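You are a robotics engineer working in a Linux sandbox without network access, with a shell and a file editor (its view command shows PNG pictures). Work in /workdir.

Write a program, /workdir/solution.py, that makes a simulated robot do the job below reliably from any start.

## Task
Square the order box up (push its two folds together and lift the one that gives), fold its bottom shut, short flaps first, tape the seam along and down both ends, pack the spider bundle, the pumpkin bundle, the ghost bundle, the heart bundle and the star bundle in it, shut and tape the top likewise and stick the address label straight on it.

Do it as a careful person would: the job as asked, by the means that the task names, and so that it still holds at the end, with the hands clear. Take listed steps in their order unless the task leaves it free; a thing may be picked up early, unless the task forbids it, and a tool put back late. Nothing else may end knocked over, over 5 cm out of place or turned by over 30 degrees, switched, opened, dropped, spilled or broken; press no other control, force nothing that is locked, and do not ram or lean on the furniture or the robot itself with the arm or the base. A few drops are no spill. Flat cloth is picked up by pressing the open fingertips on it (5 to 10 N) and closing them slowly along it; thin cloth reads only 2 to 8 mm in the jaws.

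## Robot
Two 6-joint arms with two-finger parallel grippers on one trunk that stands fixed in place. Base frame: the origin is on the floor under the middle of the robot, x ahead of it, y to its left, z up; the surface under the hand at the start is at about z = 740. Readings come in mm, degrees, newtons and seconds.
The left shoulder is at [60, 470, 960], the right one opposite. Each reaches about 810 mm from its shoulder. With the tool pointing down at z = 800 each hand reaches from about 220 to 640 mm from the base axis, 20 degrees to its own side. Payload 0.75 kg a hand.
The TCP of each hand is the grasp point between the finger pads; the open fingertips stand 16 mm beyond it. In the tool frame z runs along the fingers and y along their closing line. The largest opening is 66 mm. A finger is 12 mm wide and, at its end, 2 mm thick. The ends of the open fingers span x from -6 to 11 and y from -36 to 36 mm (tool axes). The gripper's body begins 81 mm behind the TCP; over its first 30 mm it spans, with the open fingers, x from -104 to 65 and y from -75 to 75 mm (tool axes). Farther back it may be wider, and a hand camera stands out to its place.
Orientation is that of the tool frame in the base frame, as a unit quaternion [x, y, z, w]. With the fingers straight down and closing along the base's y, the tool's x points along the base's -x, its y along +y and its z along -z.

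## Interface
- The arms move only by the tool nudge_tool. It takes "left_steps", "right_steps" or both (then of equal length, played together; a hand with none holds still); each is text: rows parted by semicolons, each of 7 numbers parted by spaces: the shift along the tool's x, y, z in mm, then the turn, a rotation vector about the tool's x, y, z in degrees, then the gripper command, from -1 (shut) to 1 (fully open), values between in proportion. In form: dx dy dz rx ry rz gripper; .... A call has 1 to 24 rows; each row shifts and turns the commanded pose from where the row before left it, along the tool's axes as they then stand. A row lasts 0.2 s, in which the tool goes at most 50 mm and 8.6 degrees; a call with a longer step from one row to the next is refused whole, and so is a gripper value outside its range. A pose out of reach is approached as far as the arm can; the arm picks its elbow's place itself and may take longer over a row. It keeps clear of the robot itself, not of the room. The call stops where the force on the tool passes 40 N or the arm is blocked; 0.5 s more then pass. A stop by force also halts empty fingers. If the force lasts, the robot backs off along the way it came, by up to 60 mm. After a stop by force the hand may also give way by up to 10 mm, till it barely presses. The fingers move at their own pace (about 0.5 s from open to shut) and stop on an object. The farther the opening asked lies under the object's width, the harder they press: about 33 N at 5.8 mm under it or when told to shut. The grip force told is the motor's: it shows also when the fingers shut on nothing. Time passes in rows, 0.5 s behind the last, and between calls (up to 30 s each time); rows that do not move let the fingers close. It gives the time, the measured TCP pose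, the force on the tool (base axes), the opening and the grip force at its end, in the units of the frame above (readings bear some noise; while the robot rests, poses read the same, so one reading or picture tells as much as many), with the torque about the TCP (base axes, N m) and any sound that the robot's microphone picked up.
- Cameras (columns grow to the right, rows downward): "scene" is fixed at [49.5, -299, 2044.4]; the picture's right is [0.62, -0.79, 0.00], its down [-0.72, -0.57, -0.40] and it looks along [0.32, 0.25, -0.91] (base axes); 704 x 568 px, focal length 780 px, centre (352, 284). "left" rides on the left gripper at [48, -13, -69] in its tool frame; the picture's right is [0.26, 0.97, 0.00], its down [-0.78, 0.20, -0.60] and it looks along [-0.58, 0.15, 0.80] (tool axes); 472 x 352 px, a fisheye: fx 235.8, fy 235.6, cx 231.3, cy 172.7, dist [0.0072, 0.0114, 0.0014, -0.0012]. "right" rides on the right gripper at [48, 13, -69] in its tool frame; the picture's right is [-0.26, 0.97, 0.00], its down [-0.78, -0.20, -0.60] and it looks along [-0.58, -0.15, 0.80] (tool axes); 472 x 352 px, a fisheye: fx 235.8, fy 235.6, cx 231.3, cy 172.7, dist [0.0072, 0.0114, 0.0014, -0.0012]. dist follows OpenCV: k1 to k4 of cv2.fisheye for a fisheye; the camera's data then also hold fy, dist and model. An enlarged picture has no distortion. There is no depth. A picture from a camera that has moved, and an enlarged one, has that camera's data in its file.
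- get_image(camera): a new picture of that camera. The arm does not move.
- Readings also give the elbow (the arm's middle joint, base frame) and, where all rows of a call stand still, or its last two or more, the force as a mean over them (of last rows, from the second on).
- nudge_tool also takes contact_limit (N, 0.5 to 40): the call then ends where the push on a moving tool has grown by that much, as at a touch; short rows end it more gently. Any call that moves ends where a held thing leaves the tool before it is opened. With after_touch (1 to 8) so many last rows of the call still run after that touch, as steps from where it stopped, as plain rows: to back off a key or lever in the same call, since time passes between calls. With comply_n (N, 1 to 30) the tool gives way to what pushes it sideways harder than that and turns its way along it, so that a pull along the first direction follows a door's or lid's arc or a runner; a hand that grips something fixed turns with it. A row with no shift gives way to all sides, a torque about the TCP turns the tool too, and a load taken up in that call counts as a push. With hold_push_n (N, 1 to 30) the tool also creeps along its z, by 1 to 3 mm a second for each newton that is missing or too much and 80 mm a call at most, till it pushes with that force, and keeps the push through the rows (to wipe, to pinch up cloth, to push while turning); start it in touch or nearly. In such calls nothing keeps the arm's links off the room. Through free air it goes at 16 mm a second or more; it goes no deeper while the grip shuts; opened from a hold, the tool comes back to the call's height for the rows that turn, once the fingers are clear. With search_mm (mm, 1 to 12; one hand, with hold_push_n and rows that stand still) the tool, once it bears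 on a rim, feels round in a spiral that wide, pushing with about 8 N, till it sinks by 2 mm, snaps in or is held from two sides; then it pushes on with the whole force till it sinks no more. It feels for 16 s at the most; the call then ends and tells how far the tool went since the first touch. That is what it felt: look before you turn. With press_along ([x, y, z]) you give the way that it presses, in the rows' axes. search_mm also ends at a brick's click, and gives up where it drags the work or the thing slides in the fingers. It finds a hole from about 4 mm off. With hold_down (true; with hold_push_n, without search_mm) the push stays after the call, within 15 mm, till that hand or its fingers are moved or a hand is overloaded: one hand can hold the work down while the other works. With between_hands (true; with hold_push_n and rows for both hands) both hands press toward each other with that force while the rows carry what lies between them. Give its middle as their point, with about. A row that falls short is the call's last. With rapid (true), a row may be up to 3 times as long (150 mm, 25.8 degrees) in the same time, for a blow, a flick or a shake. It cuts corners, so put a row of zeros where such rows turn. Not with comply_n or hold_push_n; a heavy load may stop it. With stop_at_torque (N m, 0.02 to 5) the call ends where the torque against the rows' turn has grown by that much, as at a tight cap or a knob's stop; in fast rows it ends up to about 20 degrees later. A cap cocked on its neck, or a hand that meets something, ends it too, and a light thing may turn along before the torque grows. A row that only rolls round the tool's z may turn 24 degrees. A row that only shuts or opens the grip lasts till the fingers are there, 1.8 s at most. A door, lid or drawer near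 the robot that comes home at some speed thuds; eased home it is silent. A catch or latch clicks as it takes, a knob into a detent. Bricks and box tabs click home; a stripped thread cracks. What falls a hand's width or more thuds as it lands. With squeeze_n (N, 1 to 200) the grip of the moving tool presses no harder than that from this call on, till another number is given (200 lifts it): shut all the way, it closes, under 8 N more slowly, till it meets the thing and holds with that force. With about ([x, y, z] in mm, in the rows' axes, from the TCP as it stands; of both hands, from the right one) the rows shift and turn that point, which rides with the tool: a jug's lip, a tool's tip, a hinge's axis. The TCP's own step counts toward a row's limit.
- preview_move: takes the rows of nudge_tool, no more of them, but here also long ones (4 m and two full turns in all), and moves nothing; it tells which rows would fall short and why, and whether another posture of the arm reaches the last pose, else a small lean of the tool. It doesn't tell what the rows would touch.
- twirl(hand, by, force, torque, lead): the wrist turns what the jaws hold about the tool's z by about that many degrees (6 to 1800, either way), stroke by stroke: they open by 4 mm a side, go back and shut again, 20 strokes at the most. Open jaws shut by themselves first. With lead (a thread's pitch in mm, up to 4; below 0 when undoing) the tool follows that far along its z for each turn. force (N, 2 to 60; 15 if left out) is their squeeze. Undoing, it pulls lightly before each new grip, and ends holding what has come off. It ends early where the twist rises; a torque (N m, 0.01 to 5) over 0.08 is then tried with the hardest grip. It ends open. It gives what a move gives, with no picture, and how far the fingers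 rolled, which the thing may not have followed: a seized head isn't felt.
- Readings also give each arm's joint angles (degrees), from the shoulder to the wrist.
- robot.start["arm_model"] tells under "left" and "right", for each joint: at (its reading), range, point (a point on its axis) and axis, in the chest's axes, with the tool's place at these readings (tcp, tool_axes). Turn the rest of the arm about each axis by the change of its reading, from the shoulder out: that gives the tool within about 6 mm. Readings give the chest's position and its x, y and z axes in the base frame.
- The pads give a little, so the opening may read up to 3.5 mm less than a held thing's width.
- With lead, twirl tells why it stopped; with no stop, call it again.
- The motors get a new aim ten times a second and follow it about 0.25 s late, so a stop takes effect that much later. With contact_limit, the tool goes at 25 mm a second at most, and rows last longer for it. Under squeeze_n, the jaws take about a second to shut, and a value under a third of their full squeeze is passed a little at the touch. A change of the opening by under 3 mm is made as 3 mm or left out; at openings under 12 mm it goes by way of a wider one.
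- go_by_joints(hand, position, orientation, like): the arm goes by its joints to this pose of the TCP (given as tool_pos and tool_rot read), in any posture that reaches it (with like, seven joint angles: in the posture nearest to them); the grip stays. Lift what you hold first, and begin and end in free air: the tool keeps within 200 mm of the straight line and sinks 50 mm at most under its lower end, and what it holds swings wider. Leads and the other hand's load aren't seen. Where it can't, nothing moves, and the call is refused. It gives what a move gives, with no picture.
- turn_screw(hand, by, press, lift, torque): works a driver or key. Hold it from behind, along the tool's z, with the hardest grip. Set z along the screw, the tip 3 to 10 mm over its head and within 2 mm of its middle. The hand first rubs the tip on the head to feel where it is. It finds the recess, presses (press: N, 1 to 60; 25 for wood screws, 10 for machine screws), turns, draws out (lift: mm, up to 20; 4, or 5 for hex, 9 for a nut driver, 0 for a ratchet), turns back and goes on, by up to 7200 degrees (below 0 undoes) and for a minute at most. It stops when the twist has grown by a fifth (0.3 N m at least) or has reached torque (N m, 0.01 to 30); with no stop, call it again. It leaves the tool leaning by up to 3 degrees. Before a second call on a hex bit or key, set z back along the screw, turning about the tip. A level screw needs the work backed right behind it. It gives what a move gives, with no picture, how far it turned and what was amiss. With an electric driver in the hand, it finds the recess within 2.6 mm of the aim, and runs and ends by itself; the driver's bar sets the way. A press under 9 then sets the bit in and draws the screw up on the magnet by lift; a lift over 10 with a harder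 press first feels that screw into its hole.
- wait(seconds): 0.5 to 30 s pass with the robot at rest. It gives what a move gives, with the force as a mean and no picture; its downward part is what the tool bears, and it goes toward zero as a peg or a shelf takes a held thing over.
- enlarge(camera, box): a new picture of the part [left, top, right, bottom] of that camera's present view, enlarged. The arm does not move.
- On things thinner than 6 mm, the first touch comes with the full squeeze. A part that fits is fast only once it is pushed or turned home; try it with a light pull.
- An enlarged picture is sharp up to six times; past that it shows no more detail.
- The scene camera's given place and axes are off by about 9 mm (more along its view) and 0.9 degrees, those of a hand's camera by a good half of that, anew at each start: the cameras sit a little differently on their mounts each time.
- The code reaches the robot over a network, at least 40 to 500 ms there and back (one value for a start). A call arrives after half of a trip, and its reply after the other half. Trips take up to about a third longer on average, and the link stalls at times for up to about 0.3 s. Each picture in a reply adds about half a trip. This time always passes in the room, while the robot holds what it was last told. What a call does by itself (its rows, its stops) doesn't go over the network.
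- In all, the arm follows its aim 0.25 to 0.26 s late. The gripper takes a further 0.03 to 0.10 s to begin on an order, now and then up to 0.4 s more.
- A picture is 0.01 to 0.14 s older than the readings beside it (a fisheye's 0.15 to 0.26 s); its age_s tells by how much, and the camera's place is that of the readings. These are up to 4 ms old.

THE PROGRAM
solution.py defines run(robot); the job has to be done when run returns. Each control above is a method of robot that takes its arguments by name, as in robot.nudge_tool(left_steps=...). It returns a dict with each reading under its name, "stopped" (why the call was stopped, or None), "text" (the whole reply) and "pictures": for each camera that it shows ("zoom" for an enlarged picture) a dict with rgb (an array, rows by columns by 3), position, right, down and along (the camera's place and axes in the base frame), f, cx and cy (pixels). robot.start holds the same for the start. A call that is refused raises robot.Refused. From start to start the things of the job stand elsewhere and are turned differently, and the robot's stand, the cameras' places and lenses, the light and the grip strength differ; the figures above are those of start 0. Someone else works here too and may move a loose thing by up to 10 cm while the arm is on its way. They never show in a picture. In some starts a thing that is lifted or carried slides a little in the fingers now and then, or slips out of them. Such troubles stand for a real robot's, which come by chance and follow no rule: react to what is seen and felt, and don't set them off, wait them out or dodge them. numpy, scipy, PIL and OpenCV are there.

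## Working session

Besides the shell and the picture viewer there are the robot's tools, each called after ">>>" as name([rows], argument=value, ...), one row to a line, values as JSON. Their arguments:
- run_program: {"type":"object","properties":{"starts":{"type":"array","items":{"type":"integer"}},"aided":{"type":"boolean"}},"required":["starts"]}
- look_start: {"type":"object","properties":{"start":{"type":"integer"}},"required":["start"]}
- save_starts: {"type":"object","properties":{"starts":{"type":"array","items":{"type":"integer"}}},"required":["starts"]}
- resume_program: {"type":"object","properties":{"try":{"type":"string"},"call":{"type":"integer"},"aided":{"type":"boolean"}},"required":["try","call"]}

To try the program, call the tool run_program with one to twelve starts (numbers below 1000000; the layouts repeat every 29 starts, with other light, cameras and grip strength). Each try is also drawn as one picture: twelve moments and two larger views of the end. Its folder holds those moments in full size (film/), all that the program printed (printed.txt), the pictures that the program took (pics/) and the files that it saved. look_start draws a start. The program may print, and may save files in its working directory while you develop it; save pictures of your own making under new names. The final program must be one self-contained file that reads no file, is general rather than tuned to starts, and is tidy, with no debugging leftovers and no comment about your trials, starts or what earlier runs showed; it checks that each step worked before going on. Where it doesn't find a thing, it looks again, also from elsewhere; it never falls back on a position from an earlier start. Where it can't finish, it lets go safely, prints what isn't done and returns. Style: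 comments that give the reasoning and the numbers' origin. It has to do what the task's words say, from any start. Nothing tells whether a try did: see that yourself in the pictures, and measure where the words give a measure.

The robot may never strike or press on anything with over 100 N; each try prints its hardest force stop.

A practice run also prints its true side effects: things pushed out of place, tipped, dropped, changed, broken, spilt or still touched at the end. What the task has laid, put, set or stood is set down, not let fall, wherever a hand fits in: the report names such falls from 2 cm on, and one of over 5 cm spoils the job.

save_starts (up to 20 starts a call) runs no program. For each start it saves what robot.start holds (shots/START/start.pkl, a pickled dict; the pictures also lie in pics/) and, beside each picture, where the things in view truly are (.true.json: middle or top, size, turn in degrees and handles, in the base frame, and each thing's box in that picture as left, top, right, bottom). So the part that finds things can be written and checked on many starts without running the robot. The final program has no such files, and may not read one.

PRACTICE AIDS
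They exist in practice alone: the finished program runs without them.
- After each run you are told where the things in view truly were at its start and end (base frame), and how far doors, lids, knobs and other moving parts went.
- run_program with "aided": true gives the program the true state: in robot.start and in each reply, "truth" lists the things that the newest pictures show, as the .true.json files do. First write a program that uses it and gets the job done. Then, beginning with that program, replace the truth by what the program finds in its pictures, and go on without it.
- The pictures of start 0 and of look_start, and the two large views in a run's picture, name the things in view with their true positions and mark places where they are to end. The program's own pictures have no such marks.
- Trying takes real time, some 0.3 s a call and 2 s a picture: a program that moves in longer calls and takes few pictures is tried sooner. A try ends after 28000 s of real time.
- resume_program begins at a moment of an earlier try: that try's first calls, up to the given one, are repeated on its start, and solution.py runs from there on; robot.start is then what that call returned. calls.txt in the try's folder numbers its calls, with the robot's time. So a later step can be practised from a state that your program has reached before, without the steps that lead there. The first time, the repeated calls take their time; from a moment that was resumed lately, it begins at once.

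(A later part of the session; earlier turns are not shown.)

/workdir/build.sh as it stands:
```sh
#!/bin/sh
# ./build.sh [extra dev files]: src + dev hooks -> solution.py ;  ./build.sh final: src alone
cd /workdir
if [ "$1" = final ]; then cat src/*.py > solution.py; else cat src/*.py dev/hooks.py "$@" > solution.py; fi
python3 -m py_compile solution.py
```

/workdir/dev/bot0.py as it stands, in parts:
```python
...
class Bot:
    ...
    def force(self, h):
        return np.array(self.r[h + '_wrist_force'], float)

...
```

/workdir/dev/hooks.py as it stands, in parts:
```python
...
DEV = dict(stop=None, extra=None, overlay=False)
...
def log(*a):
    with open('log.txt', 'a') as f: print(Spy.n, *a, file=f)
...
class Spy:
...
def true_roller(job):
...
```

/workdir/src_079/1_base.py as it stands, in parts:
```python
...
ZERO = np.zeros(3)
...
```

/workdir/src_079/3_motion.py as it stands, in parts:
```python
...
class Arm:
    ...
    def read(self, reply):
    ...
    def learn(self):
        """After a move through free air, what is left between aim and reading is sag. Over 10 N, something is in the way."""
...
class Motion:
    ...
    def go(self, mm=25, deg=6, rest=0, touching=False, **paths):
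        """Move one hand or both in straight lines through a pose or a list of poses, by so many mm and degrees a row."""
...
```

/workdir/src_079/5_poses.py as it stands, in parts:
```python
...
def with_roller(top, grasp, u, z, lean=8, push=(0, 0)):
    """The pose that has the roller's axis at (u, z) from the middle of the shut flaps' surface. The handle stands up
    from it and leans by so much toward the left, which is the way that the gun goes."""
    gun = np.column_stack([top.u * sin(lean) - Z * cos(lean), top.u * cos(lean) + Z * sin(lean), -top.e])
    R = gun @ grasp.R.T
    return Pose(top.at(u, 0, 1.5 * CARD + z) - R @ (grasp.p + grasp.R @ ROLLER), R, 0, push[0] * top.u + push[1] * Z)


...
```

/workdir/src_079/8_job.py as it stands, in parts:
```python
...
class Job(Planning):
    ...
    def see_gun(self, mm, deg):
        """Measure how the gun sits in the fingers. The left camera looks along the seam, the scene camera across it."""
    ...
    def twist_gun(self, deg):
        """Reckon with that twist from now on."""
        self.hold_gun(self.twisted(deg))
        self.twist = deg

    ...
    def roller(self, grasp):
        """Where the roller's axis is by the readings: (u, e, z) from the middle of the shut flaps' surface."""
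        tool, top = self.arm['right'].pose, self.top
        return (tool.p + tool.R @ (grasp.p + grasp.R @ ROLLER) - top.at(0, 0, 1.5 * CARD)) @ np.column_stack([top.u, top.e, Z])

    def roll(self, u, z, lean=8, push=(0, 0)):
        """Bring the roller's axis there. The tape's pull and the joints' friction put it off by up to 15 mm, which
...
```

```bash
cd /workdir; head -8 runs/080_start43/printed.txt; grep -E "gunfit|heard" runs/080_start43/log.txt; python3 - <<'EOF'
import re
t=open('/workdir/runs/080_start43/calls.txt').read().split('\n'); print(t[-4:])
EOF
ls runs/080_start43/film
```

```text
start read [-133.3   -1.5   23. ] F3 tw -0.0/0.0 sw 0.8 dw 0.0 true [-130.3   -7.4   24.7] slip [2.8 0.2 0.5]
off read [-138.6   -0.1  -26. ] F-0 tw 0.6/0.0 sw 1.1 dw 0.0 true [-136.2   -4.8  -26.3] slip [ 3.4 -0.3  0.6]
u-126 read [-125.3    4.8  -31. ] F-6 tw 0.2/0.0 sw 0.8 dw 0.0 true [-122.5   -1.3  -30. ] slip [ 3.  -0.   0.5]
u-123 read [-124.5    5.   -30.6] F-7 tw 1.1/0.0 sw 1.2 dw 0.0 true [-122.     0.5  -31.3] slip [3.8 0.7 1. ]
u-120 read [-123.6    5.   -30.8] F-8 tw 1.9/0.0 sw 0.9 dw 0.0 true [-122.3   -0.2  -32.8] slip [3.6 1.4 0.6]
u-117 read [-121.9    5.7  -30.9] F-7 tw 3.3/0.0 sw 0.6 dw 0.0 true [-122.4    0.6  -36.2] slip [4.1 1.3 0. ]
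u-114 read [-120.     6.5  -31.3] F-9 tw 4.0/0.0 sw -0.1 dw 0.0 true [-122.3   -0.8  -37.3] slip [ 3.2  1.9 -0.5]
u-111 read [-118.     5.9  -32.6] F-9 tw 4.8/0.0 sw -0.9 dw 0.3 true [-121.2   -4.1  -40.3] slip [ 3.7  2.2 -0.8]
268 gunfit False 175 0.35 [ 4.6 -0.3  4.8  0.3 -1.8  1. ]
271 gunfit False 340 0.47 [-0.4 -0.2  0.3  0.5  0.2  0.2]
293   !! heard: snap, rip
302 gunfit False 376 0.58 [ 0.8 -0.1 -0.3  1.2  2.8  1.4]
['328 545.5 s get_image', '329 546.6 s nudge_tool', '330 546.8 s get_image', '']
00_0s.png
01_51s.png
02_138s.png
03_230s.png
04_463s.png
05_511s.png
06_519s.png
07_524s.png
08_533s.png
09_539s.png
10_545s.png
11_547s.png
```

```bash
cd /workdir; cat > dev/s.py <<'EOF'
DEV['state']='/workdir/runs/079_start43/state_203_419.2.pkl'; DEV['n']=266
def line(job, tag):
    a=job.arm['right']; heard=re.findall(r'heard: (.*)',Spy.last['text']); F=a.force@job.top.u
    if heard and not DEV.get('k'): DEV['k']=1; log('KEYS',{k:v for k,v in Spy.last.items() if 'rip' in str(v) and k not in('text','truth','pictures')})
    t=true_roller(job).split(' boxoff')[0]
    log('X',tag,'read',job.roller(job.grasp),'F%.0f'%F,t,*heard)
def only(job):
    job.box.flaps=np.full(4,90.0); job.place=[396,-107.5,-34]; job.drift=ZERO
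    job.arm['right'].learn(); job.see_gun(6,3); job.see_gun(4,2)
    job.roll(-140,-30,62); line(job,'off')
    top=job.top._replace(c=job.top.at(*job.drift)+6*job.top.e)
    def at(u,z):
        job.go(mm=6,deg=3,touching=True,right=with_roller(top,job.grasp,u,z,62)); line(job,'u%d z%d'%(u,z))
    at(-126,-30); job.twist_gun(8)
    for u in range(-124,-108,3): at(u,-30)
    for z in (*range(-26,-9,4),*range(-18,-67,-4),-56,-48,-40,-32): at(-111,z)
DEV['only']=only
EOF
./build.sh dev/s.py
```

```text
(no output)
```

>>> resume_program(try="079_start43", call=266, aided=true)

```text
start 43: the program ran to its end; ended at 551 s after 69 calls; force stops 0; side effects: order carton back bottom is still touched; tape gun is still touched; picture: runs/081_start43/film.png
truly, at the start (base frame, mm): spider bundle middle [592.0, 190.0, 769.0], turned -89.0 degrees; order box inside top [443.0, -61.0, 818.0], turned -95.0 degrees; pumpkin bundle middle [499.0, 235.0, 769.0], turned -89.0 degrees; ghost bundle middle [501.0, 141.0, 769.0], turned -89.0 degrees; heart bundle middle [404.0, 233.0, 769.0], turned -89.0 degrees; star bundle middle [406.0, 139.0, 769.0], turned -89.0 degrees; address label middle [665.0, -283.0, 815.0], turned -90.0 degrees; order box back bottom flap middle [387.0, -207.0, 751.0], turned to 0.0 degrees (shut 90.0, open 0.0); order box front bottom flap middle [399.0, -57.0, 742.0], turned to 0.0 degrees (shut 90.0, open 0.0); order box left bottom flap middle [406.0, -23.0, 748.0], turned to 0.0 degrees (shut 90.0, open 0.0); order picking board middle [497.0, 188.0, 747.0], turned -89.0 degrees; order box back wall middle [470.0, -214.0, 751.0], turned to 178.0 degrees (shut 90.0, open 0.0); order box left wall middle [486.0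, -29.0, 748.0], turned to 2.0 degrees (shut 90.0, open 0.0); dust cap middle [585.0, 360.0, 760.0], turned -90.0 degrees; order box left top flap middle [566.0, -36.0, 748.0], turned to 0.0 degrees (shut 90.0, open 0.0); order box back top flap middle [554.0, -221.0, 751.0], turned to 0.0 degrees (shut 90.0, open 0.0)
truly, at the end (base frame, mm): order box middle [360.0, -165.0, 861.0], turned -31.0 degrees; spider bundle middle [592.0, 190.0, 769.0], turned -89.0 degrees; order box inside top [399.0, -99.0, 901.0], turned -31.0 degrees; pumpkin bundle middle [499.0, 235.0, 769.0], turned -89.0 degrees; ghost bundle middle [501.0, 141.0, 769.0], turned -89.0 degrees; heart bundle middle [404.0, 233.0, 769.0], turned -89.0 degrees; star bundle middle [407.0, 138.0, 769.0], turned -89.0 degrees; address label middle [665.0, -283.0, 815.0], turned -90.0 degrees; order box back bottom flap middle [424.0, -69.0, 907.0], turned to 90.3 degrees (shut 90.0, open 0.0); order box back wall middle [444.0, -36.0, 861.0], turned to 92.2 degrees (shut 90.0, open 0.0); order box left bottom flap middle [338.0, -64.0, 903.0], turned to 90.1 degrees (shut 90.0, open 0.0); red tape gun middle [199.0, 12.0, 984.0], turned -48.0 degrees; order box front bottom flap middle [379.0, -132.0, 907.0], turned to 90.0 degrees (shut 90.0, open 0.0); order box right bottom flap middle [465.0, -138.0, 903.0], turned to 90.0 degrees (shut 90.0, open 0.0); order box left wall middle [306.0, -43.0, 861.0], turned to 87.8 degrees (shut 90.0, open 0.0); order box back top flap middle [443.0, -38.0, 778.0], turned to 1.9 degrees (shut 90.0, open 0.0)
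truly, parts that move: order box back bottom flap turns from 90 (shut) to 0 (open) degrees: 0 at the start, 0 to 90.3 on the way, 90.3 at the end; order box front bottom flap turns from 90 (shut) to 0 (open) degrees: 0 at the start, 0 to 90.2 on the way, 90 at the end; order box left bottom flap turns from 90 (shut) to 0 (open) degrees: 0 at the start, 0 to 90.1 on the way, 90.1 at the end; order box back wall turns from 90 (shut) to 0 (open) degrees: 178 at the start, 92.2 to 178 on the way, 92.2 at the end; order box left wall turns from 90 (shut) to 0 (open) degrees: 2 at the start, 2 to 87.8 on the way, 87.8 at the end; order box left top flap turns from 90 (shut) to 0 (open) degrees: 0 at the start, 0 to 0 on the way, 0 at the end; order box back top flap turns from 90 (shut) to 0 (open) degrees: 0 at the start, 0 to 2.5 on the way, 1.9 at the end; order box right bottom flap turns from 90 (shut) to 0 (open) degrees: 90 at the start, 90 to 90 on the way, 90 at the end
```

```bash
cd /workdir; grep -E " X |KEYS" runs/081_start43/log.txt | cut -c1-170
```

```text
277 X off read [-140.7   -0.   -34.5] F-5 tw 2.9/0.0 sw -0.4 dw 0.0 true [-121.3   -7.3  -12.6]
278 KEYS {'heard': 'rip'}
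279 X u-126 z-30 read [-133.     5.8  -31.3] F-12 tw 8.2/0.0 sw -2.9 dw 0.7 true [-122.5   -7.3  -21.6] rip
281 X u-124 z-30 read [-138.8   11.8  -38.6] F-15 tw 11.4/8.0 sw -5.7 dw 1.9 true [-123.8  -16.2  -20.7]
283 X u-121 z-30 read [-138.3   11.   -37.9] F-13 tw 11.6/8.0 sw -5.7 dw 1.9 true [-123.8  -16.2  -20.7]
285 X u-118 z-30 read [-136.5   10.6  -36.5] F-17 tw 11.7/8.0 sw -6.9 dw 2.2 true [-123.3  -21.6  -19.7]
287 X u-115 z-30 read [-135.8   10.6  -36.1] F-17 tw 12.7/8.0 sw -6.4 dw 2.2 true [-123.8  -19.6  -21.1]
289 X u-112 z-30 read [-134.2   11.   -34.4] F-17 tw 13.2/8.0 sw -7.1 dw 2.6 true [-123.5  -19.7  -20.9]
291 X u-109 z-30 read [-129.9   11.3  -33.9] F-17 tw 15.1/8.0 sw -9.8 dw 3.4 true [-125.7  -28.2  -25.4]
293 X u-111 z-26 read [-128.1   10.3  -32. ] F-7 tw 15.5/8.0 sw -10.2 dw 3.8 true [-127.6  -30.6  -24.4]
295 X u-111 z-22 read [-127.8   10.   -28.9] F-6 tw 15.5/8.0 sw -10.8 dw 3.8 true [-128.1  -32.7  -21.4]
297 X u-111 z-18 read [-127.5    9.6  -25.5] F-8 tw 15.6/8.0 sw -10.7 dw 3.8 true [-128.1  -32.7  -18.4]
299 X u-111 z-14 read [-127.     9.3  -22.2] F-7 tw 16.0/8.0 sw -10.6 dw 3.8 true [-128.   -32.6  -15.4]
301 X u-111 z-10 read [-126.6    9.1  -18.1] F-7 tw 15.7/8.0 sw -11.1 dw 3.8 true [-128.3  -34.6  -11. ]
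303 X u-111 z-18 read [-125.     9.9  -21.5] F-12 tw 16.4/8.0 sw -12.3 dw 4.1 true [-127.5  -35.7  -16.8]
305 X u-111 z-22 read [-124.4    8.8  -24.1] F-10 tw 16.3/8.0 sw -12.7 dw 4.1 true [-127.7  -37.6  -18.4]
307 X u-111 z-26 read [-124.2    8.8  -24.5] F-9 tw 16.3/8.0 sw -12.7 dw 4.1 true [-127.7  -37.6  -19.4]
309 X u-111 z-30 read [-124.2    9.4  -26.8] F-8 tw 16.2/8.0 sw -12.6 dw 4.1 true [-127.7  -37.5  -21.4]
311 X u-111 z-34 read [-124.     9.4  -31.4] F-9 tw 16.1/8.0 sw -13.1 dw 4.1 true [-127.6  -38.7  -25.8]
313 X u-111 z-38 read [-123.9    9.1  -35.3] F-9 tw 16.1/8.0 sw -13.1 dw 4.1 true [-127.1  -39.4  -29.8]
315 X u-111 z-42 read [-123.7    9.6  -39.4] F-9 tw 16.1/8.0 sw -13.1 dw 4.5 true [-127.6  -38.5  -33.8]
317 X u-111 z-46 read [-123.6    9.7  -43.8] F-10 tw 16.6/8.0 sw -12.7 dw 4.5 true [-128.3  -37.5  -39.4]
319 X u-111 z-50 read [-123.2    9.5  -47.8] F-9 tw 16.6/8.0 sw -12.7 dw 4.5 true [-128.3  -37.5  -43.4]
321 X u-111 z-54 read [-122.8    9.   -51.1] F-9 tw 17.0/8.0 sw -13.4 dw 4.5 true [-128.9  -40.   -48.1]
323 X u-111 z-58 read [-122.7    9.2  -55.4] F-8 tw 17.1/8.0 sw -13.4 dw 4.5 true [-128.9  -40.1  -52.1]
325 X u-111 z-62 read [-122.8    9.3  -57.8] F-9 tw 16.2/8.0 sw -13.1 dw 4.5 true [-127.   -39.2  -52.8]
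327 X u-111 z-66 read [-122.5    8.9  -63. ] F-8 tw 17.0/8.0 sw -12.9 dw 4.5 true [-128.1  -38.3  -59.8]
329 X u-111 z-56 read [-122.4    9.8  -58.1] F-4 tw 16.1/8.0 sw -13.0 dw 4.5 true [-127.4  -38.8  -52.4]
331 X u-111 z-48 read [-122.1    9.3  -52.9] F-6 tw 17.3/8.0 sw -13.2 dw 4.5 true [-128.5  -39.   -49.7]
333 X u-111 z-40 read [-122.1    8.8  -44.4] F-6 tw 17.0/8.0 sw -13.1 dw 4.5 true [-129.4  -39.6  -40.7]
335 X u-111 z-32 read [-121.8    9.   -37.1] F-7 tw 17.2/8.0 sw -13.1 dw 4.5 true [-129.3  -39.5  -33.7]
```

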